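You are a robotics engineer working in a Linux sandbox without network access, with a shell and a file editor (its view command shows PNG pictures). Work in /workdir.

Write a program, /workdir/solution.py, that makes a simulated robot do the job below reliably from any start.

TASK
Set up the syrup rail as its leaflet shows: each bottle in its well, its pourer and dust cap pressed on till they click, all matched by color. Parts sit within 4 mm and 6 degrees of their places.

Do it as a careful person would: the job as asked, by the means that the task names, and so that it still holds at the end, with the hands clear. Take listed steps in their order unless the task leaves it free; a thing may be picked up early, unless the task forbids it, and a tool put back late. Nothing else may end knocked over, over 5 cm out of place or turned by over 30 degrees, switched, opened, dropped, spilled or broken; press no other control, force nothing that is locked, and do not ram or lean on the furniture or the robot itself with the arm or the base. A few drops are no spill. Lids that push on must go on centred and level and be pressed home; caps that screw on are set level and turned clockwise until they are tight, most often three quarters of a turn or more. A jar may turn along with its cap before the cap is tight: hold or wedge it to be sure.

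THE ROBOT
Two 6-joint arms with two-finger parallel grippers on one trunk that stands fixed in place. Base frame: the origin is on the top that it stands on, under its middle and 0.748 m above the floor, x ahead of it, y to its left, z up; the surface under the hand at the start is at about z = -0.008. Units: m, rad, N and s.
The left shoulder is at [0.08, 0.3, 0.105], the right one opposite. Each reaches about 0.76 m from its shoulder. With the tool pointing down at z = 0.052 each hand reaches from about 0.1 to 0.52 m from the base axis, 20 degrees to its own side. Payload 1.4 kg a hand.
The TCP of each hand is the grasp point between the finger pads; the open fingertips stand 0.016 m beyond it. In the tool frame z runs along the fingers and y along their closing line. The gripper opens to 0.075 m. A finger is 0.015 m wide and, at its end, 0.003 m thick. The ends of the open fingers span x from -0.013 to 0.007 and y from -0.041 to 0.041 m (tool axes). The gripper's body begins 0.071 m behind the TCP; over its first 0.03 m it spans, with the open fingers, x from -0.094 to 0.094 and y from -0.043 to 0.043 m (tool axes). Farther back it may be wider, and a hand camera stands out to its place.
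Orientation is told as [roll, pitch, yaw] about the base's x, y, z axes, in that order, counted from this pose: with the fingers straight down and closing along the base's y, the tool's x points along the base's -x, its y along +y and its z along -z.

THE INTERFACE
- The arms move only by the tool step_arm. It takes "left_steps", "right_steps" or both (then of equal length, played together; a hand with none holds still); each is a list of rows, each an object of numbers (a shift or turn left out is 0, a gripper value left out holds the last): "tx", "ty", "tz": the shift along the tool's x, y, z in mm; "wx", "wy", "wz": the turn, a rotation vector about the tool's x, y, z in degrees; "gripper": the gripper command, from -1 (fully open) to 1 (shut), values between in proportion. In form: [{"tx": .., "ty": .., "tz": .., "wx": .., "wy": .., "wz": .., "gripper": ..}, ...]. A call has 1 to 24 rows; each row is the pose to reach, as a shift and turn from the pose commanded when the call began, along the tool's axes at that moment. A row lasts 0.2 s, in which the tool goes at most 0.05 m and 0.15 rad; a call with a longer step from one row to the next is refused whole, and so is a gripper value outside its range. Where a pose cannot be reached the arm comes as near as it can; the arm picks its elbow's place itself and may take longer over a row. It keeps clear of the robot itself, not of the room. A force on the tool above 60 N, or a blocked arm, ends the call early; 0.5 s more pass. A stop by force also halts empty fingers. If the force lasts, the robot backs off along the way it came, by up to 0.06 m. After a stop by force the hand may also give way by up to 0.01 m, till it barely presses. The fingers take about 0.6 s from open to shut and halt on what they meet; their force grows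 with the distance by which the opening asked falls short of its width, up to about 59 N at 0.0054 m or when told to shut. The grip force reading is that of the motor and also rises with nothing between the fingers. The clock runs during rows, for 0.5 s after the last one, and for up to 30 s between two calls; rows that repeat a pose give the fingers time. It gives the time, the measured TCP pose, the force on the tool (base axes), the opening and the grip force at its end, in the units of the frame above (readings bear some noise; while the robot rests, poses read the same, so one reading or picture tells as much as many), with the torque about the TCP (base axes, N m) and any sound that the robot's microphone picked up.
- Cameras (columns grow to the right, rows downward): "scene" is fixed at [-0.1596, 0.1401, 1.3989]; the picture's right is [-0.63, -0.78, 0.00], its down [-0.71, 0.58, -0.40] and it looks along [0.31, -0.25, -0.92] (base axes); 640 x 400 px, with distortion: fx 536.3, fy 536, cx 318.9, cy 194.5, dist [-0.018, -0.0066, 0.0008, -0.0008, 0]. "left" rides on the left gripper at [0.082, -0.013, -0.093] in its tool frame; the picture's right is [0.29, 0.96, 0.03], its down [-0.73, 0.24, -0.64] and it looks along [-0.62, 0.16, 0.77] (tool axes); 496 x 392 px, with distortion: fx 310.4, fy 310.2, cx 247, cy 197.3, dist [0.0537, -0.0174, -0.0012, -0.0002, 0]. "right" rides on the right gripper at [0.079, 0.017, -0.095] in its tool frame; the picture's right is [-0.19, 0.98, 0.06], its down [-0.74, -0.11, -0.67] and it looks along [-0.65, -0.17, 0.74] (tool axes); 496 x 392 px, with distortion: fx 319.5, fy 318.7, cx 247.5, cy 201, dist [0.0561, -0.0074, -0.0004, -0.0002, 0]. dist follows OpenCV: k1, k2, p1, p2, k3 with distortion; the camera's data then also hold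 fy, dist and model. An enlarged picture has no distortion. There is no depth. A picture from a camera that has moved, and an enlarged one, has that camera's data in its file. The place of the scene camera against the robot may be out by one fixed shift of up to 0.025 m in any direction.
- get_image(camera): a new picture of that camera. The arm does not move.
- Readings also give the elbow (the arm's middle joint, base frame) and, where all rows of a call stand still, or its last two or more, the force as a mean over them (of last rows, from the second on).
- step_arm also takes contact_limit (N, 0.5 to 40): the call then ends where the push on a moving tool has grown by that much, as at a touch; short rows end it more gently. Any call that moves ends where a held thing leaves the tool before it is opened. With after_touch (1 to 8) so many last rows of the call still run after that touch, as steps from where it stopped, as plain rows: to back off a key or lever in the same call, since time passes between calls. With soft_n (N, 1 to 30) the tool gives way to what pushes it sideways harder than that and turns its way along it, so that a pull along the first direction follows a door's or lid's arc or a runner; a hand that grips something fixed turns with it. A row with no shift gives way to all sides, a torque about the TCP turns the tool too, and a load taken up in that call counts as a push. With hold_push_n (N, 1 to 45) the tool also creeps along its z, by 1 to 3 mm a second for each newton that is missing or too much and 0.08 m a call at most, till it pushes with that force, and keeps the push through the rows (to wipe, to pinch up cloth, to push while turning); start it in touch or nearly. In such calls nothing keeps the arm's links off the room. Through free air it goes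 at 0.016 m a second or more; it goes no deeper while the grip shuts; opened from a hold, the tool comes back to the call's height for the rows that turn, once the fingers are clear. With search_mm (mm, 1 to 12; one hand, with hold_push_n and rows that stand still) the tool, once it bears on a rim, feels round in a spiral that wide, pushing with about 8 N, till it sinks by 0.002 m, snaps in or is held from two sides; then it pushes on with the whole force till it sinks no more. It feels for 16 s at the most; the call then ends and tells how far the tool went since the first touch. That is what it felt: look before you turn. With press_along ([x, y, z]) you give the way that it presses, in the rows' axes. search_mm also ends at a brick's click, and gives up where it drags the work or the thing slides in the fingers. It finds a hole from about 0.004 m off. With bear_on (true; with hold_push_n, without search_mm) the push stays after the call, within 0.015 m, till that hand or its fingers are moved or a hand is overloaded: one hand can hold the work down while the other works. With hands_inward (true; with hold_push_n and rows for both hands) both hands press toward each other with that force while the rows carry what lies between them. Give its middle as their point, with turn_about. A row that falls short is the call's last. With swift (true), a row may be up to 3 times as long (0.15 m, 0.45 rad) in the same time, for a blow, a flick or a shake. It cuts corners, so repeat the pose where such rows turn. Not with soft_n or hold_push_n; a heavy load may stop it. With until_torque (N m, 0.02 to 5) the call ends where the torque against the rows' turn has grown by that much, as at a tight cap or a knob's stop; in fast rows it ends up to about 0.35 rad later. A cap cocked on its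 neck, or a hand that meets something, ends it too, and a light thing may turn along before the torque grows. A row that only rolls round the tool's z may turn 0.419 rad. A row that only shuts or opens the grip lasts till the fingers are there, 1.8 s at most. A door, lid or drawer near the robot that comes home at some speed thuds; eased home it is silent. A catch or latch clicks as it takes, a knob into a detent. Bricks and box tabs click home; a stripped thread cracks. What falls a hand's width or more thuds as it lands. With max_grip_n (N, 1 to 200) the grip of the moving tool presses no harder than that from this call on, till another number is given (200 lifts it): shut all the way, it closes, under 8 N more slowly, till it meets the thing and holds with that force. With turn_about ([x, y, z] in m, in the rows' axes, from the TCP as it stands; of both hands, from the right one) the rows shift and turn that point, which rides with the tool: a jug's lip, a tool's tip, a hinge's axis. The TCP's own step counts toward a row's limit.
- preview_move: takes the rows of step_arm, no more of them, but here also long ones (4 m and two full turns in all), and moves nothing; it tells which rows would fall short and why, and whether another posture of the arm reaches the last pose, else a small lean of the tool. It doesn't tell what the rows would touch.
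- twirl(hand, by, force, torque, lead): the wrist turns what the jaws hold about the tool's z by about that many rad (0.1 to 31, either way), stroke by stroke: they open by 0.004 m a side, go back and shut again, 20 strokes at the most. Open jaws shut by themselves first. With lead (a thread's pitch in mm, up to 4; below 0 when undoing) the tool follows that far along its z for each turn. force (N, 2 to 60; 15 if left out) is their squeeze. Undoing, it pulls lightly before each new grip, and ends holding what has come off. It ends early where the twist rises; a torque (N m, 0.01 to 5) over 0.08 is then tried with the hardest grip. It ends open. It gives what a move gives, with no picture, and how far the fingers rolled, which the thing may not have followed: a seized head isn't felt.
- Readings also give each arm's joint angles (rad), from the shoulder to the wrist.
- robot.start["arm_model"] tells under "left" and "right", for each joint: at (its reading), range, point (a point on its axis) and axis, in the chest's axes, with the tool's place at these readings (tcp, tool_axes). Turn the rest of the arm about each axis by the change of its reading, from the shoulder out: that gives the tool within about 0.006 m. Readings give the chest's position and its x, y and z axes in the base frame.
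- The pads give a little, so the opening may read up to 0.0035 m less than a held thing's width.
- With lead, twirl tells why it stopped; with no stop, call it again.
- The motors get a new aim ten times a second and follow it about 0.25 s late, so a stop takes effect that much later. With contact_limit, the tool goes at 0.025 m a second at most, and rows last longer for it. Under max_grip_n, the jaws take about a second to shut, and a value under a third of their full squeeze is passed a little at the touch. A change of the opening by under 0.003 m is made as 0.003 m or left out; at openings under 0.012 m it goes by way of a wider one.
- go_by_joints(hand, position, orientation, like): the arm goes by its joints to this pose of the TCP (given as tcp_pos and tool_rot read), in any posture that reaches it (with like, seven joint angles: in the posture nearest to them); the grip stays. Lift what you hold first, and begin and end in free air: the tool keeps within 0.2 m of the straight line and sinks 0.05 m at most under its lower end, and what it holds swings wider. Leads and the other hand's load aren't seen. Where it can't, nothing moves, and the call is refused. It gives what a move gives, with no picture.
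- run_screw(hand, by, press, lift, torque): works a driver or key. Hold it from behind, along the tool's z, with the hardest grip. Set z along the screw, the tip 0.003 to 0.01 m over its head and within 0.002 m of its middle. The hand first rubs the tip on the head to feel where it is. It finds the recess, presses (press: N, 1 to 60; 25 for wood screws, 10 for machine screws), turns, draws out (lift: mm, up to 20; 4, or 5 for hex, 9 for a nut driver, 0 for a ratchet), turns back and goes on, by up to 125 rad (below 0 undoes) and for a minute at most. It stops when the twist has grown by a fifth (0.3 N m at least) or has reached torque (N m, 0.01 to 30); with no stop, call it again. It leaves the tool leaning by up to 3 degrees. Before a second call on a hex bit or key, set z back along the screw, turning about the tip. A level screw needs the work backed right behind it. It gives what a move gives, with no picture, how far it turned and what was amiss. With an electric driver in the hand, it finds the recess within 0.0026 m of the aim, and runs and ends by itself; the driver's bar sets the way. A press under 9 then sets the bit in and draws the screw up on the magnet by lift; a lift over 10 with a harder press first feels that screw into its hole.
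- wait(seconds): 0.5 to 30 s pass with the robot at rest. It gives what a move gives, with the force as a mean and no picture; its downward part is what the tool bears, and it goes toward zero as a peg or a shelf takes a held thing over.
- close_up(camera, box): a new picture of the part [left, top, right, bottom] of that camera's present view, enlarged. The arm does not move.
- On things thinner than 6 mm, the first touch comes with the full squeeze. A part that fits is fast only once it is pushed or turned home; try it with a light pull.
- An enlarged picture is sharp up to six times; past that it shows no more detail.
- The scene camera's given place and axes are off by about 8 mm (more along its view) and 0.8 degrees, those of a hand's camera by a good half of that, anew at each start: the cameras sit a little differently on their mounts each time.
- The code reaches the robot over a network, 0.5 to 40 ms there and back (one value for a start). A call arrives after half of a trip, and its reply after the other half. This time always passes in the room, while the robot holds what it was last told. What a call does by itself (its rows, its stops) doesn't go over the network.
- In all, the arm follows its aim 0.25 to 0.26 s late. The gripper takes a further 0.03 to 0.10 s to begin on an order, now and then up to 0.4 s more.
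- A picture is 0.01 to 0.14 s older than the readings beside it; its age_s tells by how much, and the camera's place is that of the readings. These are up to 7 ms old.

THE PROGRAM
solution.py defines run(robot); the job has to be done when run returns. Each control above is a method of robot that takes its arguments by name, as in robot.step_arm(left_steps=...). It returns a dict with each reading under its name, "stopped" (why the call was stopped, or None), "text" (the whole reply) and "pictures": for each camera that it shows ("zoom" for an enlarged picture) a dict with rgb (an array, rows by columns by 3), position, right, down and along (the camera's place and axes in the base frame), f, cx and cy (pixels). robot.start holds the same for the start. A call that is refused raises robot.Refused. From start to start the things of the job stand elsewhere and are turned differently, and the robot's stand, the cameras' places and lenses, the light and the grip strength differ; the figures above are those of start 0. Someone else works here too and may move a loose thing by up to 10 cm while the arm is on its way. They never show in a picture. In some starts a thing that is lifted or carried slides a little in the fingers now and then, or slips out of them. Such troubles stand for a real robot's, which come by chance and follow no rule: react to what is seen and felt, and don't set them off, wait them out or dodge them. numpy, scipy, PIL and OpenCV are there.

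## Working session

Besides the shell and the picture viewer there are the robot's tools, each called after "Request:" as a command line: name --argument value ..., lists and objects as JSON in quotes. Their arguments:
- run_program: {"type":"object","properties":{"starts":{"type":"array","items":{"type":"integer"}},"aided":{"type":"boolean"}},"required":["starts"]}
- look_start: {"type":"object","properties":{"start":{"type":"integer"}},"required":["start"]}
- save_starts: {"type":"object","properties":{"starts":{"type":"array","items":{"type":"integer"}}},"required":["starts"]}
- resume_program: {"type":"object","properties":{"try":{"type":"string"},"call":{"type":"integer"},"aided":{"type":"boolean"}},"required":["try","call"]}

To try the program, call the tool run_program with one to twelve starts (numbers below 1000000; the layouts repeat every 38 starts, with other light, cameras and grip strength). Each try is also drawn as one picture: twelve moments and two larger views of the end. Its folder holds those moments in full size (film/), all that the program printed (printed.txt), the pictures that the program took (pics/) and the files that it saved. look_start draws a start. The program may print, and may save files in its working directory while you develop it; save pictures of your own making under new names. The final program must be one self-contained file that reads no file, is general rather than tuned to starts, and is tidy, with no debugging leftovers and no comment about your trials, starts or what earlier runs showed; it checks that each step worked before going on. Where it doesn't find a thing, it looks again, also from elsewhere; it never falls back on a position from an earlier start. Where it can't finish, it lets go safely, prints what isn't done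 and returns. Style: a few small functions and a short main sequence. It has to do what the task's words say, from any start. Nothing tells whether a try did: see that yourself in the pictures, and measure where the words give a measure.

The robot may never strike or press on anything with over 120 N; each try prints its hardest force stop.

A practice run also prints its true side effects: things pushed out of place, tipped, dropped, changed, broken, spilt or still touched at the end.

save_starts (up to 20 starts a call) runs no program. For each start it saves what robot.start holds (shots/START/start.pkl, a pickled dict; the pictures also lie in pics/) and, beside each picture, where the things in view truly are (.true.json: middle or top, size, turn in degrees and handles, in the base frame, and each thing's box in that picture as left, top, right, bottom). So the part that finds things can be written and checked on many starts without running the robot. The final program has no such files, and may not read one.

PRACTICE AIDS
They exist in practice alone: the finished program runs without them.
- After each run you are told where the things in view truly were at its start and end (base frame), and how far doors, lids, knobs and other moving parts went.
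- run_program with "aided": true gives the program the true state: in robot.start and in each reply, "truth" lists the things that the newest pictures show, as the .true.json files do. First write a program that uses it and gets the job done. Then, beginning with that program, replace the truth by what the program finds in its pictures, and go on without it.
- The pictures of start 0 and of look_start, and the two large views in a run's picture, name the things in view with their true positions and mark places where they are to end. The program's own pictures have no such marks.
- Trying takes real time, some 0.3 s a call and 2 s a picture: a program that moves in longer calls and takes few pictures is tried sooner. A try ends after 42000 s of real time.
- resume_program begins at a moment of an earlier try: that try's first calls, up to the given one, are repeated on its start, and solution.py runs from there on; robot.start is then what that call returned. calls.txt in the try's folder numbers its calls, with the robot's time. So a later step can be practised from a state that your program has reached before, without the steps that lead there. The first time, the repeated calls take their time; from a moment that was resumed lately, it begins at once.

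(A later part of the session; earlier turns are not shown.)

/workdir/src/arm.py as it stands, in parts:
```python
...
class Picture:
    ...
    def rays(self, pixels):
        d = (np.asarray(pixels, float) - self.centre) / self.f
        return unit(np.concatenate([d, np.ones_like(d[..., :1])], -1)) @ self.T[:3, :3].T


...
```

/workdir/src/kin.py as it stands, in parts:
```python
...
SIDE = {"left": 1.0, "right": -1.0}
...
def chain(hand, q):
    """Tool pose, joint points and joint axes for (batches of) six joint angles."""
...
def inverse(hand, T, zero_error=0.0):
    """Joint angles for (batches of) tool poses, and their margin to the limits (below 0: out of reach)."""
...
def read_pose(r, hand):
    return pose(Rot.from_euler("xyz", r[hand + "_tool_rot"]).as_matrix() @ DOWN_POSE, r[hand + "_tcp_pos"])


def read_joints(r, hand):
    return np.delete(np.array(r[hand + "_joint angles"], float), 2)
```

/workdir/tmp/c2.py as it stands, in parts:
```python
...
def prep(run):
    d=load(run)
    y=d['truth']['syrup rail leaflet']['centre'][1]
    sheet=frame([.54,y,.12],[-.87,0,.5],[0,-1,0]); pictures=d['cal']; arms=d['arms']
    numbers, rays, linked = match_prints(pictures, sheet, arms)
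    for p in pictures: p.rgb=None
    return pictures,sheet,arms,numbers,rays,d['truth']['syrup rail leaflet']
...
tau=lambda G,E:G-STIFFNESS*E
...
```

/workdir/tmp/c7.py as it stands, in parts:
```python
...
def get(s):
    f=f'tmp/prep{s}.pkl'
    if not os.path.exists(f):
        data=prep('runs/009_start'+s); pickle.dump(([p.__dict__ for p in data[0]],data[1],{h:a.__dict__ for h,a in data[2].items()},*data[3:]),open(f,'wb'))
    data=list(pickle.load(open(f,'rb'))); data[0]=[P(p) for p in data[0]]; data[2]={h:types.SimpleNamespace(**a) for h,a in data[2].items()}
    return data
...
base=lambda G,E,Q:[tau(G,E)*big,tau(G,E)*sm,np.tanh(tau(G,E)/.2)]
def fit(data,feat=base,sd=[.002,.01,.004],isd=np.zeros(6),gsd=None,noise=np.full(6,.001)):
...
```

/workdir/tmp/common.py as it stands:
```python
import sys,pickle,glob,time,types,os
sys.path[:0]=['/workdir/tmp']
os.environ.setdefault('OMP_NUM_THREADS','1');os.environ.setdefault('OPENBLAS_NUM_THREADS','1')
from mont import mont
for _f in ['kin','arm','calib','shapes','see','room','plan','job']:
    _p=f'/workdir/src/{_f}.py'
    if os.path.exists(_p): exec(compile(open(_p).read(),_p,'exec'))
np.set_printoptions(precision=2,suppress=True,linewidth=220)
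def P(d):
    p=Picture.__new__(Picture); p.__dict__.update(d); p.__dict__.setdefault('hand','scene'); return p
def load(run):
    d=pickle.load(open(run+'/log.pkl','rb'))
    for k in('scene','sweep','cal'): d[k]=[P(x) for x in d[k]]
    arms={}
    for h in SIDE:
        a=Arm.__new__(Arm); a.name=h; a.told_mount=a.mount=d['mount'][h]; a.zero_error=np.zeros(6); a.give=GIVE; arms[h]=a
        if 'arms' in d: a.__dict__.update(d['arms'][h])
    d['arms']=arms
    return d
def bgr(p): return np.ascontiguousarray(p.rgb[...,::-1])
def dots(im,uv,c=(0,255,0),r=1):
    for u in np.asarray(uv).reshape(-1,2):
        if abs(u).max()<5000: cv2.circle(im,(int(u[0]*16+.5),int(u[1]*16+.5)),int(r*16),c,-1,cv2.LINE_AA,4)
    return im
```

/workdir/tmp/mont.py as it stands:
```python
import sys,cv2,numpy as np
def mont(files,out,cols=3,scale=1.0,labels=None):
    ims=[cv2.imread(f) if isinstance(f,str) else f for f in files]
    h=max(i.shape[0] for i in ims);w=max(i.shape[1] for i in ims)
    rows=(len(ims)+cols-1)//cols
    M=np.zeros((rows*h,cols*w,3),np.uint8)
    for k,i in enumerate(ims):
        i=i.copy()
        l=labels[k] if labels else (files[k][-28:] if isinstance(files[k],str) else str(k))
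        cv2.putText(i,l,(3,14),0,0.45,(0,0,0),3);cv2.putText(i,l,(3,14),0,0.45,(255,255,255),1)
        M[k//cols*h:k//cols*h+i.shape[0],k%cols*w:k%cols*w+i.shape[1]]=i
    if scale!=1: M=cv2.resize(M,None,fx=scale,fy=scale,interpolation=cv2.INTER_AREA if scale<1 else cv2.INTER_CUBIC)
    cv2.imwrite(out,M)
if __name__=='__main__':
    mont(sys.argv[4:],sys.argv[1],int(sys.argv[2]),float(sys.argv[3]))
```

Request:
run_program --starts '[7,3]' --aided true

```text
start 7: the program ran to its end; ended at 249 s after 239 calls; force stops 0; side effects: none; picture: runs/010_start7/film.png
truly, at the start (base frame, m): syrup rail middle [0.302, -0.06, 0.018], turned 20.0 degrees; mint bottle middle [0.448, 0.122, 0.071], turned -93.0 degrees; grenadine bottle middle [0.348, 0.294, 0.071], turned -166.0 degrees; honey bottle middle [0.199, 0.129, 0.018], turned -90.0 degrees; curacao bottle middle [0.606, 0.171, 0.019], turned 79.0 degrees; green pourer middle [0.303, -0.475, 0.037], turned 6.0 degrees; green dust cap middle [0.175, -0.395, 0.003], turned 166.0 degrees; red pourer middle [0.505, -0.471, 0.01], turned -44.0 degrees; red dust cap middle [0.162, -0.441, 0.003], turned 146.0 degrees; yellow pourer middle [0.236, -0.53, 0.018], turned 107.0 degrees; yellow dust cap middle [0.215, -0.273, 0.003], turned 134.0 degrees; blue pourer middle [0.35, -0.411, 0.038], turned -169.0 degrees; blue dust cap middle [0.211, -0.411, 0.02], turned 141.0 degrees; syrup bottle board middle [0.409, 0.181, 0.003], turned -102.0 degrees; pourer board middle [0.292, -0.419, 0.009], turned -112.0 degrees; folded green t-shirt middle [0.021, -0.7, 0.024]
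truly, at the end (base frame, m): syrup rail middle [0.302, -0.06, 0.018], turned 20.0 degrees; mint bottle middle [0.448, 0.122, 0.071], turned -93.0 degrees; grenadine bottle middle [0.348, 0.294, 0.071], turned -166.0 degrees; honey bottle middle [0.199, 0.129, 0.018], turned -90.0 degrees; curacao bottle middle [0.606, 0.171, 0.019], turned 79.0 degrees; green pourer middle [0.303, -0.475, 0.037], turned 6.0 degrees; green dust cap middle [0.175, -0.395, 0.003], turned 166.0 degrees; red pourer middle [0.505, -0.471, 0.01], turned -44.0 degrees; red dust cap middle [0.162, -0.441, 0.003], turned 146.0 degrees; yellow pourer middle [0.236, -0.53, 0.018], turned 107.0 degrees; yellow dust cap middle [0.215, -0.273, 0.003], turned 134.0 degrees; blue pourer middle [0.35, -0.411, 0.038], turned -169.0 degrees; blue dust cap middle [0.211, -0.411, 0.02], turned 141.0 degrees; pourer board middle [0.292, -0.419, 0.009], turned -112.0 degrees; syrup bottle board middle [0.409, 0.181, 0.003], turned -102.0 degrees; folded green t-shirt middle [0.021, -0.7, 0.024]

start 3: the program ran to its end; ended at 249 s after 239 calls; force stops 0; side effects: none; picture: runs/010_start3/film.png
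truly, at the start (base frame, m): syrup rail middle [0.363, -0.033, 0.019], turned -79.0 degrees; mint bottle middle [0.378, 0.187, 0.069], turned 130.0 degrees; grenadine bottle middle [0.378, 0.422, 0.019], turned -13.0 degrees; honey bottle middle [0.285, 0.204, 0.069], turned -95.0 degrees; curacao bottle middle [0.465, 0.231, 0.061], turned -19.0 degrees; green pourer middle [0.38, -0.391, 0.038], turned 159.0 degrees; green dust cap middle [0.299, -0.329, 0.012], turned 135.0 degrees; red pourer middle [0.39, -0.257, 0.018], turned -70.0 degrees; red dust cap middle [0.242, -0.483, 0.008], turned -126.0 degrees; yellow pourer middle [0.364, -0.484, 0.011], turned 179.0 degrees; yellow dust cap middle [0.246, -0.221, 0.005], turned 90.0 degrees; blue pourer middle [0.405, -0.321, 0.018], turned 40.0 degrees; blue dust cap middle [0.262, -0.443, 0.012], turned 160.0 degrees; syrup bottle board middle [0.34, 0.242, 0.005], turned -100.0 degrees; pourer board middle [0.329, -0.373, 0.011], turned -79.0 degrees; syrup rail leaflet middle [0.58, -0.137, 0.127], turned -88.0 degrees
truly, at the end (base frame, m): syrup rail middle [0.363, -0.033, 0.019], turned -79.0 degrees; mint bottle middle [0.378, 0.187, 0.069], turned 130.0 degrees; grenadine bottle middle [0.378, 0.422, 0.019], turned -13.0 degrees; honey bottle middle [0.285, 0.204, 0.069], turned -95.0 degrees; curacao bottle middle [0.465, 0.231, 0.061], turned -19.0 degrees; green pourer middle [0.38, -0.391, 0.038], turned 159.0 degrees; green dust cap middle [0.299, -0.329, 0.012], turned 135.0 degrees; red pourer middle [0.39, -0.257, 0.018], turned -70.0 degrees; red dust cap middle [0.242, -0.483, 0.008], turned -126.0 degrees; yellow pourer middle [0.364, -0.484, 0.011], turned 179.0 degrees; yellow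 dust cap middle [0.246, -0.221, 0.005], turned 90.0 degrees; blue pourer middle [0.405, -0.321, 0.018], turned 40.0 degrees; blue dust cap middle [0.262, -0.443, 0.012], turned 160.0 degrees; pourer board middle [0.329, -0.373, 0.011], turned -79.0 degrees; syrup bottle board middle [0.34, 0.242, 0.005], turned -100.0 degrees; folded green t-shirt middle [0.141, -0.707, 0.026]
```

```bash
cd /workdir && cat > tmp/c9.py <<'E'
from common import *
d=load(sys.argv[1])
for p in d['cal'][10:]:
    h=p.hand; told=d['mount'][h]
    q=read_joints(p.r1,h); T=read_pose(p.r1,h); C=chain(h,p.reading)[0]
    D=np.linalg.inv(T)@C; F=np.linalg.inv(T)@chain(h,q)[0]
    print(h[0],q.round(1),'fk',(F[:3,3]*1e3).round(1),(Rot.from_matrix(F[:3,:3]).as_rotvec()*1e3).round(0),'cam',(D[:3,3]*1e3).round(1),(Rot.from_matrix(D[:3,:3]).as_rotvec()*1e3).round(0),'E',((p.command-q)*1e3).round(0),'creep',(abs(read_joints(p.r2,h)-q).max()*1e3).round(0),(abs(read_joints(p.r0,h)-q).max()*1e3).round(0))
print(p.r0['text'])
E
python3 tmp/c9.py runs/010_start7; cut -c1-200 runs/010_start7/printed.txt | head
```

```text
l [1.1 0.  1.9 0.3 2.4 1.9] fk [-0.1 -0.3  0. ] [ 0. -0. -1.] cam [ 0.2  0.2 -0.2] [-2.  0. -2.] E [ -7. -15.  14. -23. -14.   7.] creep 0.0 36.0
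l [ 0.8 -0.   1.6  0.8  1.7 -1.5] fk [ 0.1 -0.1 -0.2] [-0. -0. -0.] cam [-0.4  0.2 -0.4] [-0. -4. -1.] E [ -9.  16. -27.  19. -14.  -9.] creep 2.0 39.0
l [ 1.2  0.1  1.7  0.6  2.5 -1.6] fk [-0.   0.2 -0.2] [-1. -1. -0.] cam [-0.3  0.4 -0.4] [-2. -3. -2.] E [  8.  20.  17. -24.  21. -12.] creep 0.0 37.0
l [ 1.3 -0.6  2.4  0.3  2.4 -1.8] fk [ 0.2  0.  -0.1] [ 0. -0. -2.] cam [-0.   0.2 -0.2] [-1. -3. -3.] E [-10.  -4.  17. -32. -25. -20.] creep 0.0 19.0
l [ 1.2  0.8  0.7  1.4  2.6 -1.5] fk [-0.3 -0.1 -0. ] [ 1. -0.  2.] cam [-0.4  0.2 -0.5] [-1. -4. -1.] E [ -9.  11.   6. -12.  18.   5.] creep 0.0 37.0
l [ 0.7  0.6  0.6  1.4  1.6 -1.5] fk [-0.8 -0.2  0.2] [ 2. -1.  1.] cam [-0.2  0.4 -0.4] [-1. -3. -1.] E [ -4. -16.   3.   2.  -9.  10.] creep 0.0 21.0
r [-0.1 -0.8  2.2  0.7  1.   0. ] fk [-0.1 -0.1  0. ] [-0.  1.  0.] cam [ 0.2 -0.1  0.1] [ 0.  0. -0.] E [ 15.  -7.  18. -26.  -8.   1.] creep 0.0 21.0
r [-0.3 -0.3  2.1  0.7  0.5  0.2] fk [-0.1  0.1 -0.1] [-1. -0.  0.] cam [ 0.  -0.   0.2] [-0. -1.  0.] E [-10.  11. -24.  -6. -17.   2.] creep 0.0 33.0
r [-0.1  0.1  1.4  1.   0.5 -0.1] fk [ 0.1 -0.6 -0.1] [0. 0. 0.] cam [0.3 0.4 0.2] [-1.  0.  1.] E [  3.  16. -18.  16.   9. -12.] creep 0.0 35.0
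r [-0.6 -0.3  1.9  1.4  0.5 -0.6] fk [-0.   0.2 -0.5] [ 1. -1. -0.] cam [ 0.2  0.3 -0.4] [ 0. -1.  1.] E [-15. -11.  17.  26. -19. -22.] creep 0.0 16.0
r [-0.1 -0.4  1.5  1.3  0.9 -0.2] fk [-0.1 -0.3 -0. ] [ 1. -0. -1.] cam [-0.1  0.1  0.1] [ 1. -0.  0.] E [  6.  -3. -17.  10.  10.   8.] creep 0.0 31.0
r [ 0.4  0.2  1.2  1.1  1.4 -0.1] fk [ 0.3  0.1 -0.2] [-0. -1.  1.] cam [0.3 0.4 0. ] [-1. -1. -1.] E [  5.  20. -24. -20.  10.  -9.] creep 0.0 18.0
r [ 0.7 -0.   1.5  0.8  1.8  0.4] fk [ 0.7 -0.5  0.7] [ 1.  2. -1.] cam [0.4 0.2 0.2] [-1. -1. -1.] E [ 13. -23.  16. -20.  17.  15.] creep 0.0 33.0
r [0.7 0.1 1.  1.3 1.8 0.7] fk [ 0.4  0.  -0.1] [-1.  2. -1.] cam [ 0.4  0.3 -0.2] [-0.  1. -0.] E [  2.  11.  -2.   4. -12.   9.] creep 0.0 36.0
r [0.4 0.5 0.6 1.4 1.6 0.4] fk [-0.1 -0.5 -0.2] [-0. -0.  2.] cam [0.4 0.3 0.2] [-1.  1. -1.] E [ -4.  19. -23.  23. -12. -12.] creep 0.0 17.0
r [ 0.2 -0.2  1.2  1.4  1.3  0.9] fk [-0.4 -0.   0.3] [1. 0. 2.] cam [ 0.  -0.1 -0.3] [ 1. -1.  1.] E [ -7.   5. -14.  -4. -11.  11.] creep 0.0 27.0
r [-0.1  0.3  1.3  1.   0.8  1.6] fk [0.2 0.2 0.1] [-1. -0.  0.] cam [-0.1  0.4  0.1] [-1. -4.  0.] E [ -2.  14. -12. -31. -10.  20.] creep 0.0 25.0
r [ 0.1 -0.2  1.8  0.8  1.2  1.6] fk [-0.   0.3  0.3] [0. 1. 0.] cam [0.  0.6 0. ] [ 0. -2.  1.] E [ 15. -21.  21. -23.  17.  18.] creep 0.0 31.0
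r [ 0.6 -0.8  2.   0.8  1.8  1.8] fk [ 0.1  0.1 -0.2] [-2.  0.  0.] cam [-0.   0.1  0.1] [-1. -3. -0.] E [ 29.   3.  16. -25.  37.  24.] creep 0.0 21.0
r [ 0.8 -0.3  2.   0.4  2.1  1.4] fk [-0.1  0.1 -0.2] [ 0. -0.  1.] cam [ 0.3  0.2 -0.3] [ 1. -2. -1.] E [ 11.   9.  15. -26.  11. -11.] creep 0.0 21.0
r [ 1.2 -0.8  2.2  0.8  2.3  1.9] fk [-0.1  0.  -0.3] [-0. -0. -0.] cam [ 0.2  0.3 -0.1] [-0. -2. -1.] E [ 1. -4. 10. 14.  7.  3.] creep 0.0 20.0
r [ 1.  -0.3  1.8  0.9  2.2  1.3] fk [-0.3  0.3  0.1] [-1. -1.  2.] cam [-0.   0.4 -0.2] [-0. -1. -0.] E [ -0.  12. -29.  27.  17.  -5.] creep 0.0 37.0
r [0.7 0.2 1.4 1.  2.1 1.9] fk [-0.7  0.  -0.1] [ 0. -2.  1.] cam [ 0.   0.2 -0.2] [ 1. -2. -1.] E [ -2.  14. -18.  16. -12.  15.] creep 0.0 33.0
r [ 1.3 -0.2  1.3  1.4  2.5  2. ] fk [ 0.1  0.3 -0.3] [-1.  1.  2.] cam [-0.   0.1 -0.3] [ 0. -2. -1.] E [ 13. -10.  10.  29.  17.   4.] creep 0.0 16.0
r [0.2 0.4 0.8 1.3 1.4 1.7] fk [-0.3  0.  -0.4] [-0.  0.  1.] cam [-0.1 -0.1 -0.1] [ 1. -3.  0.] E [ -2.  17. -17.  17. -13. -10.] creep 0.0 28.0
r [-0.4 -0.   1.8  1.   0.5  1.8] fk [-0.1  0.3 -0.4] [-1.  0. -0.] cam [-0.1  0.4 -0.3] [-2. -3.  0.] E [ -7. -19.   7.  -3. -18.   9.] creep 0.0 30.0
r [-0.3 -0.6  2.3  0.6  0.6  1.9] fk [ 0.2 -0.2 -0.2] [-0.  1. -1.] cam [-0.1  0.  -0.4] [-1. -3.  0.] E [  4. -12.  12. -15.  12.  11.] creep 1.0 32.0
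r [ 0.  -0.5  2.2  0.2  1.   1.3] fk [-0.5  0.3 -0.4] [-1. -2.  0.] cam [-0.   0.2 -0.3] [ 0. -3. -1.] E [  7.  19. -32. -13.   5. -13.] creep 0.0 30.0
r [ 0.4 -0.9  2.3  0.4  1.4  0.7] fk [-0.3  0.3 -0.1] [-1. -1.  0.] cam [0.3 0.2 0.2] [ 0. -0. -0.] E [ 15.   1.  21.   8.  15. -10.] creep 0.0 29.0
r [ 0.7 -0.7  1.8  1.   1.6 -0. ] fk [0.2 0.  0.3] [-1.  1. -0.] cam [0.5 0.3 0. ] [-2.  0. -0.] E [ 10.   5. -15.  17.  11.  -5.] creep 0.0 38.0
r [ 0.3 -0.3  1.9  0.7  1.2 -0.7] fk [-0.5 -0.5 -0.2] [ 2. -1. -1.] cam [0.1 0.  0.3] [-1.  1. -1.] E [  4.  19.  -8. -17.  -3.  -3.] creep 0.0 30.0
r [ 0.2  0.1  1.2  1.2  1.1 -1.1] fk [ 0.6 -0.2  0.2] [0. 2. 0.] cam [0.1 0.3 0.1] [-1.  1.  0.] E [ -7.  19. -25.  14. -14.  -7.] creep 0.0 37.0
r [ 0.5  0.2  1.   1.3  1.6 -1.3] fk [-0.1  0.3  0.1] [-0.  1.  1.] cam [0.2 0.4 0.2] [-2.  0.  1.] E [  1.  22. -27.  18.   8. -13.] creep 0.0 39.0
r [ 0.7  0.2  1.4  1.   1.8 -1.9] fk [ 0.1  0.1 -0.1] [ 1. -1. -1.] cam [ 0.   0.9 -0.1] [-2. -3. -0.] E [  6. -26.  18. -17.  12. -13.] creep 0.0 40.0
r [ 1.   0.6  0.9  1.4  2.3 -1.8] fk [ 0.2 -0.2  0.1] [ 0.  1. -0.] cam [-0.   0.5 -0.1] [-3. -2. -1.] E [  0.  24. -24.  16.  13.   6.] creep 0.0 42.0
r [ 1.1  0.3  1.5  1.   2.5 -1.6] fk [-0.  -0.1 -0.2] [1. 1. 1.] cam [-0.1  0.6 -0. ] [-3. -2. -1.] E [  9. -32.  26. -23.  17.   7.] creep 0.0 25.0
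r [ 0.8 -0.3  2.   0.5  2.  -1.1] fk [ 0.4 -0.2  0. ] [0. 0. 0.] cam [0.4 0.4 0.1] [-2. -0. -0.] E [ -8. -18.  19. -19.  -9.   8.] creep 0.0 16.0
r [ 1.4 -1.   2.3  0.9  2.5 -0.4] fk [-0.  -0.   0.2] [ 0. -0.  0.] cam [0.3 0.3 0.1] [-2. -0. -1.] E [-21.  -1.  13. -14.  -6. -25.] creep 0.0 35.0
r [ 1.2 -0.3  2.   0.8  2.5  0.1] fk [0.4 0.5 0.2] [ 1.  1. -1.] cam [0.4 0.2 0. ] [ 0.  1. -1.] E [-12.   5. -19. -16.   8.   7.] creep 0.0 5.0
r [ 1.  -0.8  2.4  0.3  2.2  0.9] fk [-0.  -0.6 -0.2] [-1.  0. -2.] cam [ 0.1 -0.5 -0.1] [-1. -1. -2.] E [ -9.  -6.  23. -35.  -9.  12.] creep 0.0 36.0
r [1.1 0.3 1.1 1.3 2.4 0.3] fk [-0.2 -0.1 -0.1] [ 1.  1. -0.] cam [ 0.1  0.2 -0.1] [-1.  1. -1.] E [ 11.  11. -12.  19.  17.  -1.] creep 0.0 10.0
r [ 1.2 -0.4  1.6  1.2  2.4 -1.5] fk [ 0.3  0.1 -0.5] [2. 0. 1.] cam [ 0.   0.7 -0.4] [-2. -1. -1.] E [  5. -10.  17. -18. -15. -13.] creep 0.0 36.0
r [ 0.5 -0.5  1.9  1.   1.6 -1.7] fk [ 0.  -0.  -0.4] [-0.  0. -1.] cam [0.  0.5 0.2] [-4. -1. -1.] E [ -8.   8.   9. -15. -11. -13.] creep 0.0 34.0
r [ 0.1 -1.   2.2  1.   1.2 -1.8] fk [-0.1  0.3 -0.2] [-1.  0. -0.] cam [0.1 0.6 0.1] [-4. -0. -1.] E [ 24.  -8.  15. -26.  17.  22.] creep 0.0 28.0
r [-0.3 -0.5  1.8  1.2  0.8 -1.8] fk [-0.1  0.1 -0.1] [-1. -1. -1.] cam [ 0.4  0.4 -0.2] [-3.  0. -2.] E [-13.   3. -18.  24. -15. -18.] creep 0.0 28.0
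r [ 1.3 -1.2  2.6  0.7  2.5 -1.6] fk [-0.3  0.1 -0. ] [ 1. -1.  0.] cam [0.1 0.5 0.1] [-2. -1. -1.] E [ -7.  -3.   9. -18.  16. -11.] creep 0.0 22.0
time_s: 243.6
left_tcp_pos: [0.2729, 0.4144, 0.2563]
left_tool_rot: [0.014, -0.847, 0.484]
left_force: [-0.2, -0.2, 1.2]
left_ft_torque: [0.02, 0.07, -0.03]
left_width: 0.075
left_finger_force: 0.1
left_joint angles: [-0.485, -0.597, 0.0, 1.888, 1.004, 1.583, 0.0]
left_elbow: [-0.0541, 0.24, 0.3231]
right_tcp_pos: [0.2488, -0.2138, 0.2492]
right_tool_rot: [-1.245, 0.421, 2.035]
right_force: [-0.3, 0.7, 1.4]
right_ft_torque: [-0.04, 0.06, 0.06]
right_width: 0.075
right_finger_force: 0.0
right_joint angles: [1.292, -1.155, 0.0, 2.545, 0.674, 2.477, -1.613]
right_elbow: [-0.001, -0.5131, 0.2122]
right joints allow a turn about the tool's z of: [4.014, -0.349]
chest position: [0.0002, 0.0001, 0.1049]
chest axes: [[1.0, 0.0, 0.0], [0.0, 1.0, 0.0], [0.0, 0.0, 1.0]]
224
{'name': 'syrup rail leaflet', 'centre': [0.614, -0.067, 0.125], 'size': [0.409, 0.188, 0.258], 'yaw': -103.0, 'tilt': 0, 'foot_top_z': [-0.005, 0.254]}
{'name': 'syrup rail leaflet', 'centre': [0.614, -0.067, 0.125], 'size': [0.409, 0.188, 0.258], 'yaw': -103.0, 'tilt': 0, 'foot_top_z': [-0.005, 0.254]}
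292
{'name': 'syrup rail leaflet', 'centre': [0.614, -0.067, 0.125], 'size': [0.409, 0.188, 0.258], 'yaw': -103.0, 'tilt': 0, 'foot_top_z': [-0.005, 0.254]}
{'name': 'syrup rail leaflet', 'centre': [0.614, -0.067, 0.125], 'size': [0.409, 0.188, 0.258], 'yaw': -103.0, 'tilt': 0, 'foot_top_z': [-0.005, 0.254]}
{'name': 'syrup rail leaflet', 'centre': [0.614, -0.067, 0.125], 'size': [0.409, 0.188, 0.258], 'yaw': -103.0, 'tilt': 0, 'foot_top_z': [-0.005, 0.254]}
{'name': 'syrup rail leaflet', 'centre': [0.614, -0.067, 0.125], 'size': [0.409, 0.188, 0.258], 'yaw': -103.0, 'tilt': 0, 'foot_top_z': [-0.005, 0.254]}
{'name': 'syrup rail leaflet', 'centre': [0.614, -0.067, 0.125], 'size': [0.409, 0.188, 0.258], 'yaw': -103.0, 'tilt': 0, 'foot_top_z': [-0.005, 0.254]}
196.17883324623108 2.13747405                                                                                                                                                                           
```

```bash
cd /workdir && cat > tmp/c10.py <<'E'
from c7 import *
for s in ('7','3'):
    f=f'tmp/prepx{s}.pkl'
    if not os.path.exists(f):
        data=prep('runs/010_start'+s); pickle.dump(([p.__dict__ for p in data[0]],data[1],{h:a.__dict__ for h,a in data[2].items()},*data[3:]),open(f,'wb'))
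    data=get('x'+s)
    for h in SIDE:
        A=[];b=[];G=[]
        for p in data[0]:
            if p.hand!=h: continue
            T=read_pose(p.r1,h); D=np.linalg.inv(T)@chain(h,p.reading)[0]
            A.append(np.c_[T[:3,:3].T,np.eye(3)]); b.append(np.c_[Rot.from_matrix(D[:3,:3]).as_rotvec(),(D@data[2][h].told_mount-data[2][h].told_mount)[:3,3]])
        A=np.concatenate(A);b=np.concatenate(b)*1e3; x=np.linalg.lstsq(A,b,rcond=None)[0]; print(s,h,x.T,(b-A@x).std(0),b.std(0))
    c,y,n,yl,k=fit(data); print(s,'%.0f'%c,n.std(0)*1e3,abs(n).max().round(4),yl,np.degrees(y[:,:6]).ravel(),y[:,12:].ravel()*1e3)
    for p in data[0]: p.reading=inverse(p.hand,read_pose(p.r1,p.hand))[0]
    c,y,n,yl,k=fit(data); print(s,'%.0f'%c,n.std(0)*1e3,abs(n).max().round(4),yl,np.degrees(y[:,:6]).ravel(),y[:,12:].ravel()*1e3)
E
python3 tmp/c10.py
```

```text
7 left [[-0.98  1.5  -1.03 -1.12 -1.31 -0.94]
 [ 0.03  0.02 -0.04 -0.04  0.07 -0.23]] [0.56 0.15] [1.29 0.19]
7 right [[-1.01  1.22 -0.72 -1.31 -1.32 -0.59]
 [ 0.02 -0.02 -0.04  0.23  0.16 -0.  ]] [0.61 0.18] [1.16 0.2 ]
7 20259 [2.65 3.41 1.59 2.99 1.88 2.27] 0.0139 [-1.41 30.56] [ 1.02  0.17 -1.41  2.95 -0.41  4.65 -1.7  -0.1  -0.99  6.65 -0.83  1.76] [0.72 2.95 1.59 0.71 1.77 4.28]
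7 20210 [2.53 3.43 1.69 3.11 1.76 2.32] 0.014 [-1.31 30.51] [ 1.01  0.11 -1.44  2.96 -0.43  4.72 -1.66 -0.05 -0.97  6.67 -0.8   1.75] [0.78 3.8  1.58 0.52 1.18 4.66]
3 left [[ 0.37  0.43  0.29  0.02 -0.55  0.4 ]
 [ 0.08 -0.   -0.08 -0.05  0.07 -0.26]] [0.65 0.17] [0.8 0.2]
3 right [[ 0.21  0.4   0.38  0.24 -0.62  0.29]
 [-0.11  0.02  0.1   0.13  0.05  0.17]] [0.55 0.16] [0.74 0.17]
3 13686 [1.68 1.83 1.13 1.23 1.18 1.77] 0.006 [ 1.1  30.44] [-1.28  0.41 -0.76  2.01 -0.53 -2.07  1.01 -0.6  -0.78 -1.66 -0.03  0.5 ] [ 0.94 -0.35  1.1   0.91  5.41  3.09]
3 13726 [1.78 1.71 1.11 1.19 1.29 1.96] 0.0059 [ 1.08 30.4 ] [-1.3   0.41 -0.72  2.03 -0.53 -2.11  1.05 -0.58 -0.83 -1.61 -0.03  0.53] [ 0.88 -0.44  0.97  0.89  5.01  3.06]
```

```bash
cd /workdir && cat > tmp/c11.py <<'E'
from c7 import *
B=[.002,.01,.004]; I6=np.eye(6)
M={'b':(base,B),
 'gain':(lambda G,E,Q:base(G,E,Q)+[(Q-Q.mean(0))*e for e in I6],B+[.02]*6),
 'perjoint':(lambda G,E,Q:[tau(G,E)*e for e in I6]+[np.tanh(tau(G,E)/.2)*e for e in I6],[.003]*3+[.02]*3+[.01]*6),
 'sin1':(lambda G,E,Q:base(G,E,Q)+[f(Q)*e for f in(np.sin,np.cos) for e in I6],B+[.02]*12),
 'sin2':(lambda G,E,Q:base(G,E,Q)+[f(2*Q)*e for f in(np.sin,np.cos) for e in I6],B+[.01]*12),}
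for s in sys.argv[1:]:
    data=get(s)
    for k,(f,sd) in M.items():
        c,y,n,yl,_=fit(data,f,sd); print(s,k,'%.0f'%c,n.std(0)*1e3,abs(n).max().round(4),yl)
        if k!='b': print(y[:,12:]*1e3)
    for k in('base','len','all'):
        g=np.zeros((6,6))
        if k=='base': g[0]=[.01]*3+[.02,.02,0]
        if k=='len': g[1:,:3]=.005
        if k=='all': g[:]=[.005]*3+[.02]*3
        c,y,n,yl,_=fit(data,gsd=g); print(s,k,'%.0f'%c,n.std(0)*1e3,abs(n).max().round(4),yl)
        if k=='all': print(y[1,15:].reshape(6,6)*1e3)
E
(python3 tmp/c11.py x7 > tmp/o1.txt 2>&1 & python3 tmp/c11.py x3 > tmp/o2.txt 2>&1; wait); cat tmp/o1.txt tmp/o2.txt
```

```text
x7 b 20259 [2.65 3.41 1.59 2.99 1.88 2.27] 0.0139 [-1.41 30.56]
x7 gain 20025 [2.38 3.5  1.61 2.99 1.66 1.9 ] 0.0137 [-1.33 30.62]
[[-0.15 -2.11  2.31  1.79  5.92 -2.15 -9.83 -2.46 -0.59]
 [ 0.17 -2.22  4.29  1.8   8.63  7.33 -0.12 -4.64  0.81]]
x7 perjoint 19845 [2.34 3.48 1.65 2.85 1.93 2.04] 0.0133 [-1.38 30.61]
[[  0.25   0.83   0.53   3.74   3.44 -12.39   2.2    1.66  -4.04   1.62   1.82   5.39]
 [  0.63   0.52   0.04   3.78   1.77 -44.2    3.5   10.19  -1.37  -6.45   6.01  12.98]]
x7 sin1 19711 [2.2  3.36 1.52 2.69 1.71 1.81] 0.0117 [-1.3  30.67]
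[[ -0.06  -1.33   2.26   2.     5.03  -0.02  -5.67   1.56  -0.84   1.38  -2.8    3.13   8.24   3.6    1.08]
 [  0.32   0.42   3.46  -4.88  -2.01 -17.68  -3.53  -4.23   1.81 -12.92  42.72  -4.97  -4.45   4.68  -0.34]]
x7 sin2 19833 [2.36 3.43 1.56 2.65 1.68 1.87] 0.0119 [-1.37 30.7 ]
[[ 0.2   0.73  2.32  0.71  2.07  1.46 -0.58  1.64  0.38 -0.23 -1.47 -1.07  4.38 -0.45  0.33]
 [ 0.71  0.16  3.   -3.28 -3.16 -1.66 -0.89  4.85  1.04 -2.32 11.71  5.38  0.97  1.75 -0.39]]
x7 base 21114 [2.69 3.3  1.62 2.91 1.7  2.15] 0.0138 [-0.53 30.78]
x7 len 19721 [2.79 3.22 1.46 2.97 1.83 2.18] 0.0133 [-1.49 30.51]
x7 all 18773 [2.49 3.02 1.4  2.69 1.96 1.73] 0.0112 [-1.1  30.52]
[[  1.79  -1.5   -1.36 -19.2    3.77 -10.16]
 [  1.91   1.34  -1.37  10.25  -1.25 -10.59]
 [  0.63   1.35   0.87   4.52  -3.92  -2.46]
 [  1.18   1.36   3.     1.3    8.19   1.72]
 [ -1.57   1.36   0.5    0.84   6.32  16.  ]
 [ -1.55  -3.18  -1.21   0.84  -8.05  -3.15]]
x3 b 13686 [1.68 1.83 1.13 1.23 1.18 1.77] 0.006 [ 1.1  30.44]
x3 gain 13339 [1.5  1.66 0.72 0.93 0.8  1.34] 0.0056 [ 0.99 30.56]
[[ 0.75  4.91  2.03  6.32  6.17  9.31 10.09  6.24  0.79]
 [ 0.3   1.57  2.41 -4.17  7.19  0.32 -3.58 -7.85 -0.11]]
x3 perjoint 13576 [1.77 1.78 0.95 1.02 0.88 1.52] 0.0063 [ 1.07 30.51]
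[[  1.03   1.12   0.56   2.74  -2.29 -41.57   1.13   1.53  -2.    -4.7    0.91  13.8 ]
 [  1.84   1.14   0.65   4.71   9.12  20.4    2.17   3.23  -2.13  -3.58   3.71  -2.16]]
x3 sin1 13349 [1.49 1.56 0.67 0.95 0.75 1.24] 0.0053 [ 0.97 30.57]
[[  0.86   5.16   2.06   7.82   4.97  -0.21   8.36  -1.06   1.55  -0.96  -8.22 -10.04  -7.22  -7.2    1.85]
 [  0.43   2.14   2.06  -4.82   3.77  -3.39   5.14  -1.34  -0.15   1.31  12.35   0.36   7.47   9.05   0.13]]
x3 sin2 13393 [1.52 1.58 0.71 0.99 0.85 1.23] 0.0051 [ 0.98 30.57]
[[ 0.84  3.88  1.73  2.28  2.86 -5.99 -0.42 -4.88  0.44 -4.31 -2.78 -1.15 -5.31  0.47  0.66]
 [ 0.58  3.28  1.98 -3.2   1.02  0.39  2.58  6.31  0.39  1.73  5.18  0.69  0.15  1.02  0.11]]
x3 base 13064 [1.27 1.48 0.81 1.02 0.76 0.8 ] 0.0061 [ 0.36 30.66]
x3 len 13545 [1.71 1.58 0.94 1.02 1.09 1.66] 0.0064 [ 1.28 30.38]
x3 all 13189 [1.22 1.41 0.75 0.98 0.74 0.75] 0.0061 [ 1.08 30.57]
[[-1.78  0.44  0.01  2.87  9.27  5.59]
 [ 0.07 -0.09 -0.01 -0.4  -6.59  5.6 ]
 [-0.26 -0.09 -0.32  1.54 -5.5  -0.17]
 [-0.67 -0.09  0.86 -0.6  -2.04 -1.  ]
 [ 0.37 -0.09 -0.12 -0.1  -1.6  -0.72]
 [ 0.37  0.23  2.47 -0.1  -0.01 -0.41]]
```

```bash
cd /workdir && cat > tmp/c12.py <<'E'
from c7 import *
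B=[.002,.01,.004]; I6=np.eye(6)
for s in sys.argv[1:]:
    data=get(s)
    for k in (3,4,6,8,10,14):
        f=lambda G,E,Q:base(G,E,Q)+[f(k*Q)*e for f in(np.sin,np.cos) for e in I6]
        c,y,n,yl,_=fit(data,f,B+[.005]*12); print(s,k,'%.0f'%c,n.std(0)*1e3,abs(n).max().round(4),yl)
    c,y,n,yl,k=fit(data,noise=np.full(6,.004)); print(s,'%.0f'%c,y[:,12:]*1e3,yl)
    rows=[]
    for i,(a,p) in enumerate(zip(n,data[0])):
        T0=chain(p.hand,p.reading)[0]; T1=chain(p.hand,p.reading+a)[0]
        dp=(T1-T0)[:3,3]*1e3; dr=Rot.from_matrix(T1[:3,:3]@T0[:3,:3].T).as_rotvec()*1e3
        rows.append((p.hand,T0[1,3],'%2d %s tcp %s dp %s dr %s q %s n %s'%(i,p.hand[0],T0[:3,3],dp.round(1),dr.round(0),p.reading.round(1),(a*1e3).round(0))))
    if s=='x7':
      for r in sorted(rows): print(r[2])
E
(python3 tmp/c12.py x7 > tmp/o1.txt 2>&1 & python3 tmp/c12.py x3 > tmp/o2.txt 2>&1; wait); cat tmp/o1.txt tmp/o2.txt
```

```text
x7 3 19978 [2.46 3.29 1.63 2.81 1.85 2.05] 0.0122 [-1.42 30.61]
x7 4 20061 [2.48 3.23 1.6  3.   1.95 2.13] 0.0122 [-1.45 30.53]
x7 6 20168 [2.59 3.42 1.44 2.94 1.82 2.14] 0.0133 [-1.4  30.54]
x7 8 20120 [2.5  3.39 1.65 2.92 1.77 2.21] 0.0133 [-1.42 30.55]
x7 10 20197 [2.64 3.41 1.61 2.84 1.73 2.23] 0.0131 [-1.42 30.53]
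x7 14 20246 [2.53 3.45 1.59 2.94 1.8  2.12] 0.0145 [-1.42 30.55]
x7 17288 [[ 0.28 -1.39  1.65]
 [ 0.36 -0.55  5.67]] [-1.26 30.28]
 9 l tcp [ 0.28 -0.15  0.27] dp [-0.  -0.7 -1.8] dr [ 4.  5. -3.] q [1.4 0.6 0.7 1.4 2.7 2. ] n [-1.  3. -2.  0. -5. -3.]
14 l tcp [ 0.38 -0.09  0.25] dp [-0.3 -0.7 -1.9] dr [ 1. -2.  2.] q [ 1.2  0.8  0.7  1.4  2.6 -1.5] n [ 1.  4.  2. -2.  3.  5.]
10 l tcp [ 0.36 -0.06  0.23] dp [-1.1 -0.1 -1. ] dr [ 7.  2. -6.] q [1.1 0.  1.9 0.3 2.4 1.9] n [ 1. -1.  2.  2. -3. -7.]
 2 l tcp [ 0.36 -0.05  0.24] dp [ 0.2  0.4 -0.9] dr [2. 2. 1.] q [ 1.1  0.4  1.   1.1  2.2 -0.1] n [-1.  0.  2.  0. -1.  0.]
 8 l tcp [ 0.36 -0.03  0.3 ] dp [-0.9 -0.9  0.4] dr [-0.  1. -2.] q [0.9 0.1 1.2 1.1 2.  1.9] n [ 3.  2. -4.  3.  1.  2.]
12 l tcp [ 0.35 -0.    0.27] dp [ 0.5  0.2 -0.4] dr [ 5.  0. -0.] q [ 1.2  0.1  1.7  0.6  2.5 -1.6] n [-1.  1.  0.  0.  0. -4.]
15 l tcp [0.46 0.01 0.28] dp [ 0.1 -0.4 -0.1] dr [-0. -1.  1.] q [ 0.7  0.6  0.6  1.4  1.6 -1.5] n [ 1.  1. -2. -0.  1.  1.]
 7 l tcp [0.43 0.05 0.23] dp [-1.1  1.6  2.1] dr [-1. -3.  2.] q [0.3 0.  1.9 0.4 1.  2. ] n [-3. -9.  2.  3. -1. -1.]
11 l tcp [0.4  0.06 0.27] dp [-0.3 -0.4  0.8] dr [ 1. -1.  0.] q [ 0.8 -0.   1.6  0.8  1.7 -1.5] n [ 2.  1. -5.  4.  2.  1.]
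 4 l tcp [0.37 0.08 0.32] dp [-0.5 -0.   0.8] dr [-2. -2. -0.] q [0.4 0.1 1.2 1.2 1.2 1. ] n [ 0. -3.  1. -1. -0.  1.]
 3 l tcp [0.22 0.08 0.27] dp [-0.5 -0.9 -1. ] dr [ 3.  1. -1.] q [ 1.3 -0.4  1.8  1.1  2.3  0.5] n [3. 3. 1. 0. 1. 2.]
13 l tcp [0.28 0.1  0.27] dp [ 0.6  0.1 -0.3] dr [ 6. -3.  3.] q [ 1.3 -0.6  2.4  0.3  2.4 -1.8] n [-1.  3.  1. -3.  4. -4.]
 1 l tcp [0.32 0.11 0.25] dp [-0.3  0.5 -0.2] dr [2. 0. 2.] q [ 0.5 -0.4  1.9  0.7  1.4  0. ] n [ 0. -1.  0.  2.  2.  0.]
 6 l tcp [0.27 0.12 0.25] dp [-0.5 -0.  -0.3] dr [-1. -2. -2.] q [ 0.2 -0.9  2.6  0.2  1.1  1.4] n [-1. -3.  4. -3. -2.  0.]
 0 l tcp [0.41 0.15 0.27] dp [0.6 1.1 1.3] dr [-0. -3.  5.] q [ 0.1  0.2  1.2  1.3  0.6 -0.4] n [-3. -1. -3. -1.  1.  3.]
 5 l tcp [0.31 0.19 0.27] dp [ 0.4 -0.1  1.2] dr [-2. -4.  1.] q [-0.2 -0.3  1.9  1.   0.5  0.4] n [-0. -2. -1. -5. -3.  4.]
54 r tcp [ 0.33 -0.3   0.31] dp [2.8 1.4 1.4] dr [ 2. -6.  1.] q [-0.3 -0.5  1.8  1.2  0.8 -1.9] n [ 11.   3.  -0. -17.   4.  14.]
19 r tcp [ 0.28 -0.29  0.23] dp [-2.3  0.7  2.1] dr [ 5.  2. -6.] q [-0.6 -0.3  1.9  1.4  0.5 -0.6] n [-6. -8. -1. 12. -3.  1.]
53 r tcp [ 0.27 -0.28  0.27] dp [ 2.2  1.6 -0.3] dr [-0.  1.  6.] q [ 0.1 -1.   2.2  1.   1.2 -1.8] n [10.  7.  2. -9.  3.  2.]
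35 r tcp [ 0.41 -0.26  0.26] dp [1.8 0.5 1.9] dr [ 2.  1. -5.] q [-0.4 -0.   1.8  1.   0.5  1.8] n [ 4. -0. -5. -7.  2. 17.]
20 r tcp [ 0.29 -0.24  0.31] dp [ 1.6  0.5 -0.9] dr [ 0. -3.  1.] q [-0.1 -0.4  1.5  1.3  0.9 -0.2] n [  4.   0.   6. -11.   1.   3.]
17 r tcp [ 0.34 -0.22  0.24] dp [ 1.3 -0.4  0.8] dr [-1.  2. -6.] q [-0.3 -0.3  2.1  0.7  0.5  0.2] n [ 1.  1. -4. -3.  5.  8.]
16 r tcp [ 0.28 -0.22  0.23] dp [ 1.5  0.6 -1.5] dr [-1.  2.  2.] q [-0.1 -0.8  2.3  0.7  1.   0. ] n [ 6.  5.  4. -8.  4.  1.]
36 r tcp [ 0.33 -0.22  0.27] dp [ 1.6  2.1 -1. ] dr [1. 4. 5.] q [-0.3 -0.6  2.3  0.6  0.6  1.9] n [ 12.   7.   1. -11.   5.   8.]
55 r tcp [ 0.25 -0.22  0.25] dp [-3.7 -0.7  0.1] dr [ 4.  0. 21.] q [ 1.3 -1.2  2.5  0.7  2.5 -1.6] n [ 30. -22.  -3.  29.   8.   9.]
52 r tcp [ 0.34 -0.21  0.28] dp [ 2.1 -0.4  0.9] dr [ 1. -1.  0.] q [ 0.5 -0.5  1.9  1.   1.6 -1.7] n [-8.  5. -5. -3. -6. -5.]
26 r tcp [ 0.5  -0.2   0.29] dp [-0.3  0.5  2.4] dr [ 1.  4. -3.] q [-0.1  0.3  1.3  1.   0.8  1.6] n [  1.   1. -12.  11.   2.   6.]
18 r tcp [ 0.42 -0.2   0.26] dp [ 0.8 -0.9  1.5] dr [-2. -3. -3.] q [-0.1  0.1  1.4  1.   0.5 -0.1] n [-2.  1. -7.  3.  3.  1.]
47 r tcp [ 0.22 -0.2   0.23] dp [-2.5 -5.   3.1] dr [-1. -3. 12.] q [ 1.4 -1.   2.3  0.9  2.5 -0.4] n [ 19. -22. -12.  37.   8.   4.]
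41 r tcp [ 0.43 -0.19  0.29] dp [ 1.1 -1.6  1.7] dr [ 2. -5. -4.] q [ 0.2  0.1  1.2  1.2  1.1 -1.1] n [-5.  1. -7.  1. -1. -1.]
40 r tcp [ 0.39 -0.18  0.23] dp [-0.   1.2  0.2] dr [ 0. -2.  8.] q [ 0.3 -0.3  1.9  0.7  1.2 -0.7] n [ 1.  1. -1. -1. -5. -5.]
37 r tcp [ 0.38 -0.16  0.26] dp [-0.8  1.  -0.9] dr [-2.  4.  4.] q [ 0.  -0.5  2.2  0.2  1.1  1.3] n [ 3.  1. -1.  6.  0. -2.]
25 r tcp [ 0.32 -0.16  0.36] dp [ 0.6  0.6 -0.3] dr [ 1.  3. -5.] q [ 0.2 -0.2  1.2  1.4  1.3  0.9] n [ 3.  1.  0. -1.  4.  8.]
39 r tcp [ 0.25 -0.16  0.29] dp [ 2.  -0.3 -3.2] dr [-6.  6. -0.] q [ 0.7 -0.7  1.8  1.   1.6 -0. ] n [-11.   5.   8.  -5.  -8.  -6.]
51 r tcp [ 0.28 -0.16  0.37] dp [ 0.8  1.9 -0.7] dr [-5. -0.  8.] q [ 1.2 -0.4  1.6  1.2  2.4 -1.5] n [ -2.   1.   5. -10.  -5. -13.]
27 r tcp [ 0.4  -0.16  0.28] dp [-0.2  1.1 -0.4] dr [2. 7. 2.] q [ 0.1 -0.2  1.8  0.8  1.2  1.6] n [ 3.  4. -4.  6. -1.  3.]
38 r tcp [ 0.29 -0.14  0.26] dp [ 1.3 -0.2 -3.9] dr [-5.  7. -1.] q [ 0.4 -0.9  2.3  0.4  1.4  0.7] n [-3.  5.  8. -5. -2. -2.]
42 r tcp [ 0.45 -0.14  0.3 ] dp [ 1.4 -0.8  1.7] dr [-0. -5.  1.] q [ 0.5  0.2  1.   1.3  1.6 -1.3] n [-3.  3. -9.  2. -0. -5.]
21 r tcp [ 0.44 -0.12  0.25] dp [-0.2 -0.8  1. ] dr [-5. -2. -1.] q [ 0.4  0.2  1.2  1.1  1.4 -0.1] n [ 1. -0. -4.  5.  5. -2.]
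28 r tcp [ 0.27 -0.12  0.35] dp [ 0.7  1.6 -3.5] dr [ 0. 12.  2.] q [ 0.6 -0.8  2.   0.8  1.8  1.8] n [ 1.  5.  6.  0. -4.  7.]
34 r tcp [ 0.51 -0.12  0.3 ] dp [-0.7 -0.8  1.2] dr [ 0.  1. -3.] q [0.2 0.4 0.8 1.3 1.4 1.7] n [-1.  0. -7.  8.  1.  2.]
46 r tcp [ 0.38 -0.12  0.24] dp [ 2.  -2.6 -0.6] dr [-2. -0. -2.] q [ 0.8 -0.3  2.   0.5  2.  -1.1] n [-12.  -1.   4.  -4.  -7.  -8.]
48 r tcp [ 0.28 -0.11  0.23] dp [ 1.1 -1.2 -0.8] dr [-5. -3. -1.] q [ 1.2 -0.3  2.   0.8  2.5  0.1] n [-4. -2.  7. -9.  2. -8.]
30 r tcp [ 0.23 -0.09  0.25] dp [ 1.4 -1.3 -0.4] dr [-2. -1. -6.] q [ 1.2 -0.8  2.2  0.8  2.3  1.9] n [-7. -2.  2. -2.  1. -3.]
24 r tcp [ 0.46 -0.09  0.27] dp [-4.5 -2.5  1.8] dr [-2.  6. -6.] q [0.4 0.5 0.6 1.4 1.6 0.4] n [ -0. -14.  11.  10.   3.   5.]
49 r tcp [ 0.26 -0.09  0.24] dp [ 1.4 -1.1 -3.9] dr [-0.  8. -3.] q [ 1.  -0.8  2.4  0.3  2.2  0.9] n [-13.  -0.   9.  -2. -12.   4.]
43 r tcp [ 0.46 -0.08  0.22] dp [ 2.  -0.5  0.2] dr [-1.  2.  4.] q [ 0.7  0.2  1.4  1.   1.7 -1.9] n [-6.  5. -8.  3. -5. -8.]
31 r tcp [ 0.31 -0.07  0.25] dp [ 1.5 -0.7 -0.7] dr [-3.  1. -4.] q [ 1.  -0.3  1.8  0.9  2.2  1.3] n [-5.  4. -1.  0.  0. -1.]
22 r tcp [ 0.39 -0.06  0.26] dp [-0.5 -0.9 -1.3] dr [-4.  3. -3.] q [ 0.7 -0.   1.5  0.8  1.8  0.4] n [-0. -1.  3.  2.  3.  1.]
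29 r tcp [ 0.37 -0.06  0.26] dp [-0.  -0.4 -2.1] dr [-4.  5.  3.] q [ 0.8 -0.3  2.   0.4  2.1  1.4] n [-3.  1.  3.  1. -6. -3.]
23 r tcp [ 0.34 -0.05  0.33] dp [ 0.4 -1.6 -0.6] dr [-2.  3. -4.] q [0.7 0.1 1.  1.3 1.8 0.7] n [-4. -0.  1.  3. -0.  0.]
32 r tcp [ 0.44 -0.04  0.23] dp [ 0.5 -0.9 -0.4] dr [-1.  1. -5.] q [0.7 0.2 1.4 1.  2.1 1.9] n [-1.  1. -1.  2.  2.  4.]
45 r tcp [ 0.38 -0.03  0.23] dp [ 2.2  0.6 -1. ] dr [-3. -0.  6.] q [ 1.1  0.3  1.5  1.   2.5 -1.6] n [ -5.   0.   6. -17.  -2. -17.]
33 r tcp [ 0.25 -0.03  0.36] dp [ 0.4  0.6 -1.8] dr [-4.  1.  2.] q [ 1.3 -0.2  1.3  1.4  2.5  2. ] n [-2. -1.  8. -7. -2. -5.]
50 r tcp [ 0.34 -0.02  0.26] dp [ 0.6 -0.2 -0.5] dr [-6. -3.  2.] q [1.1 0.3 1.1 1.3 2.4 0.3] n [ 0.  0.  4. -4.  5. -5.]
44 r tcp [ 0.44 -0.    0.25] dp [ 3.5 -1.3  0.7] dr [ 0. -2. -1.] q [ 1.   0.6  0.9  1.4  2.3 -1.8] n [-8.  4. -7. -4. -1. -9.]
x3 3 13569 [1.48 1.69 0.9  1.19 1.14 1.44] 0.0053 [ 1.05 30.44]
x3 4 13662 [1.59 1.75 0.96 1.26 1.   1.59] 0.0056 [ 1.1 30.4]
x3 6 13675 [1.57 1.66 0.98 1.19 1.1  1.66] 0.0058 [ 1.09 30.42]
x3 8 13663 [1.57 1.68 1.01 1.07 1.12 1.69] 0.0059 [ 1.12 30.43]
x3 10 13742 [1.57 1.81 1.05 1.17 1.19 1.68] 0.006 [ 1.11 30.45]
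x3 14 13653 [1.56 1.9  1.1  1.2  1.1  1.36] 0.0058 [ 1.14 30.39]
x3 13330 [[ 0.82 -1.01  1.06]
 [ 0.95  5.64  3.28]] [ 1.17 30.5 ]
```

```bash
cd /workdir && cat > tmp/c13.py <<'E'
from c7 import *
data=get('x7'); d=load('runs/010_start7'); num,rays=data[3:5]
ims=[]
for i in (55,47,24,19,34,53,38,44,21):
    p=d['cal'][i]; r=rays[num==i]; uv=r[:,:2]/r[:,2:]*p.f+p.centre
    ims.append(dots(bgr(p),uv,(255,0,255),1.5)); print(i,p.f,p.centre,len(r))
mont(ims,'tmp/a.png',3)
E
python3 tmp/c13.py
```

```text
55 288.1 [242.9 186.8] 330
47 288.1 [242.9 186.8] 210
24 288.1 [242.9 186.8] 270
19 288.1 [242.9 186.8] 240
34 288.1 [242.9 186.8] 210
53 288.1 [242.9 186.8] 202
38 288.1 [242.9 186.8] 210
44 288.1 [242.9 186.8] 479
21 288.1 [242.9 186.8] 210
```

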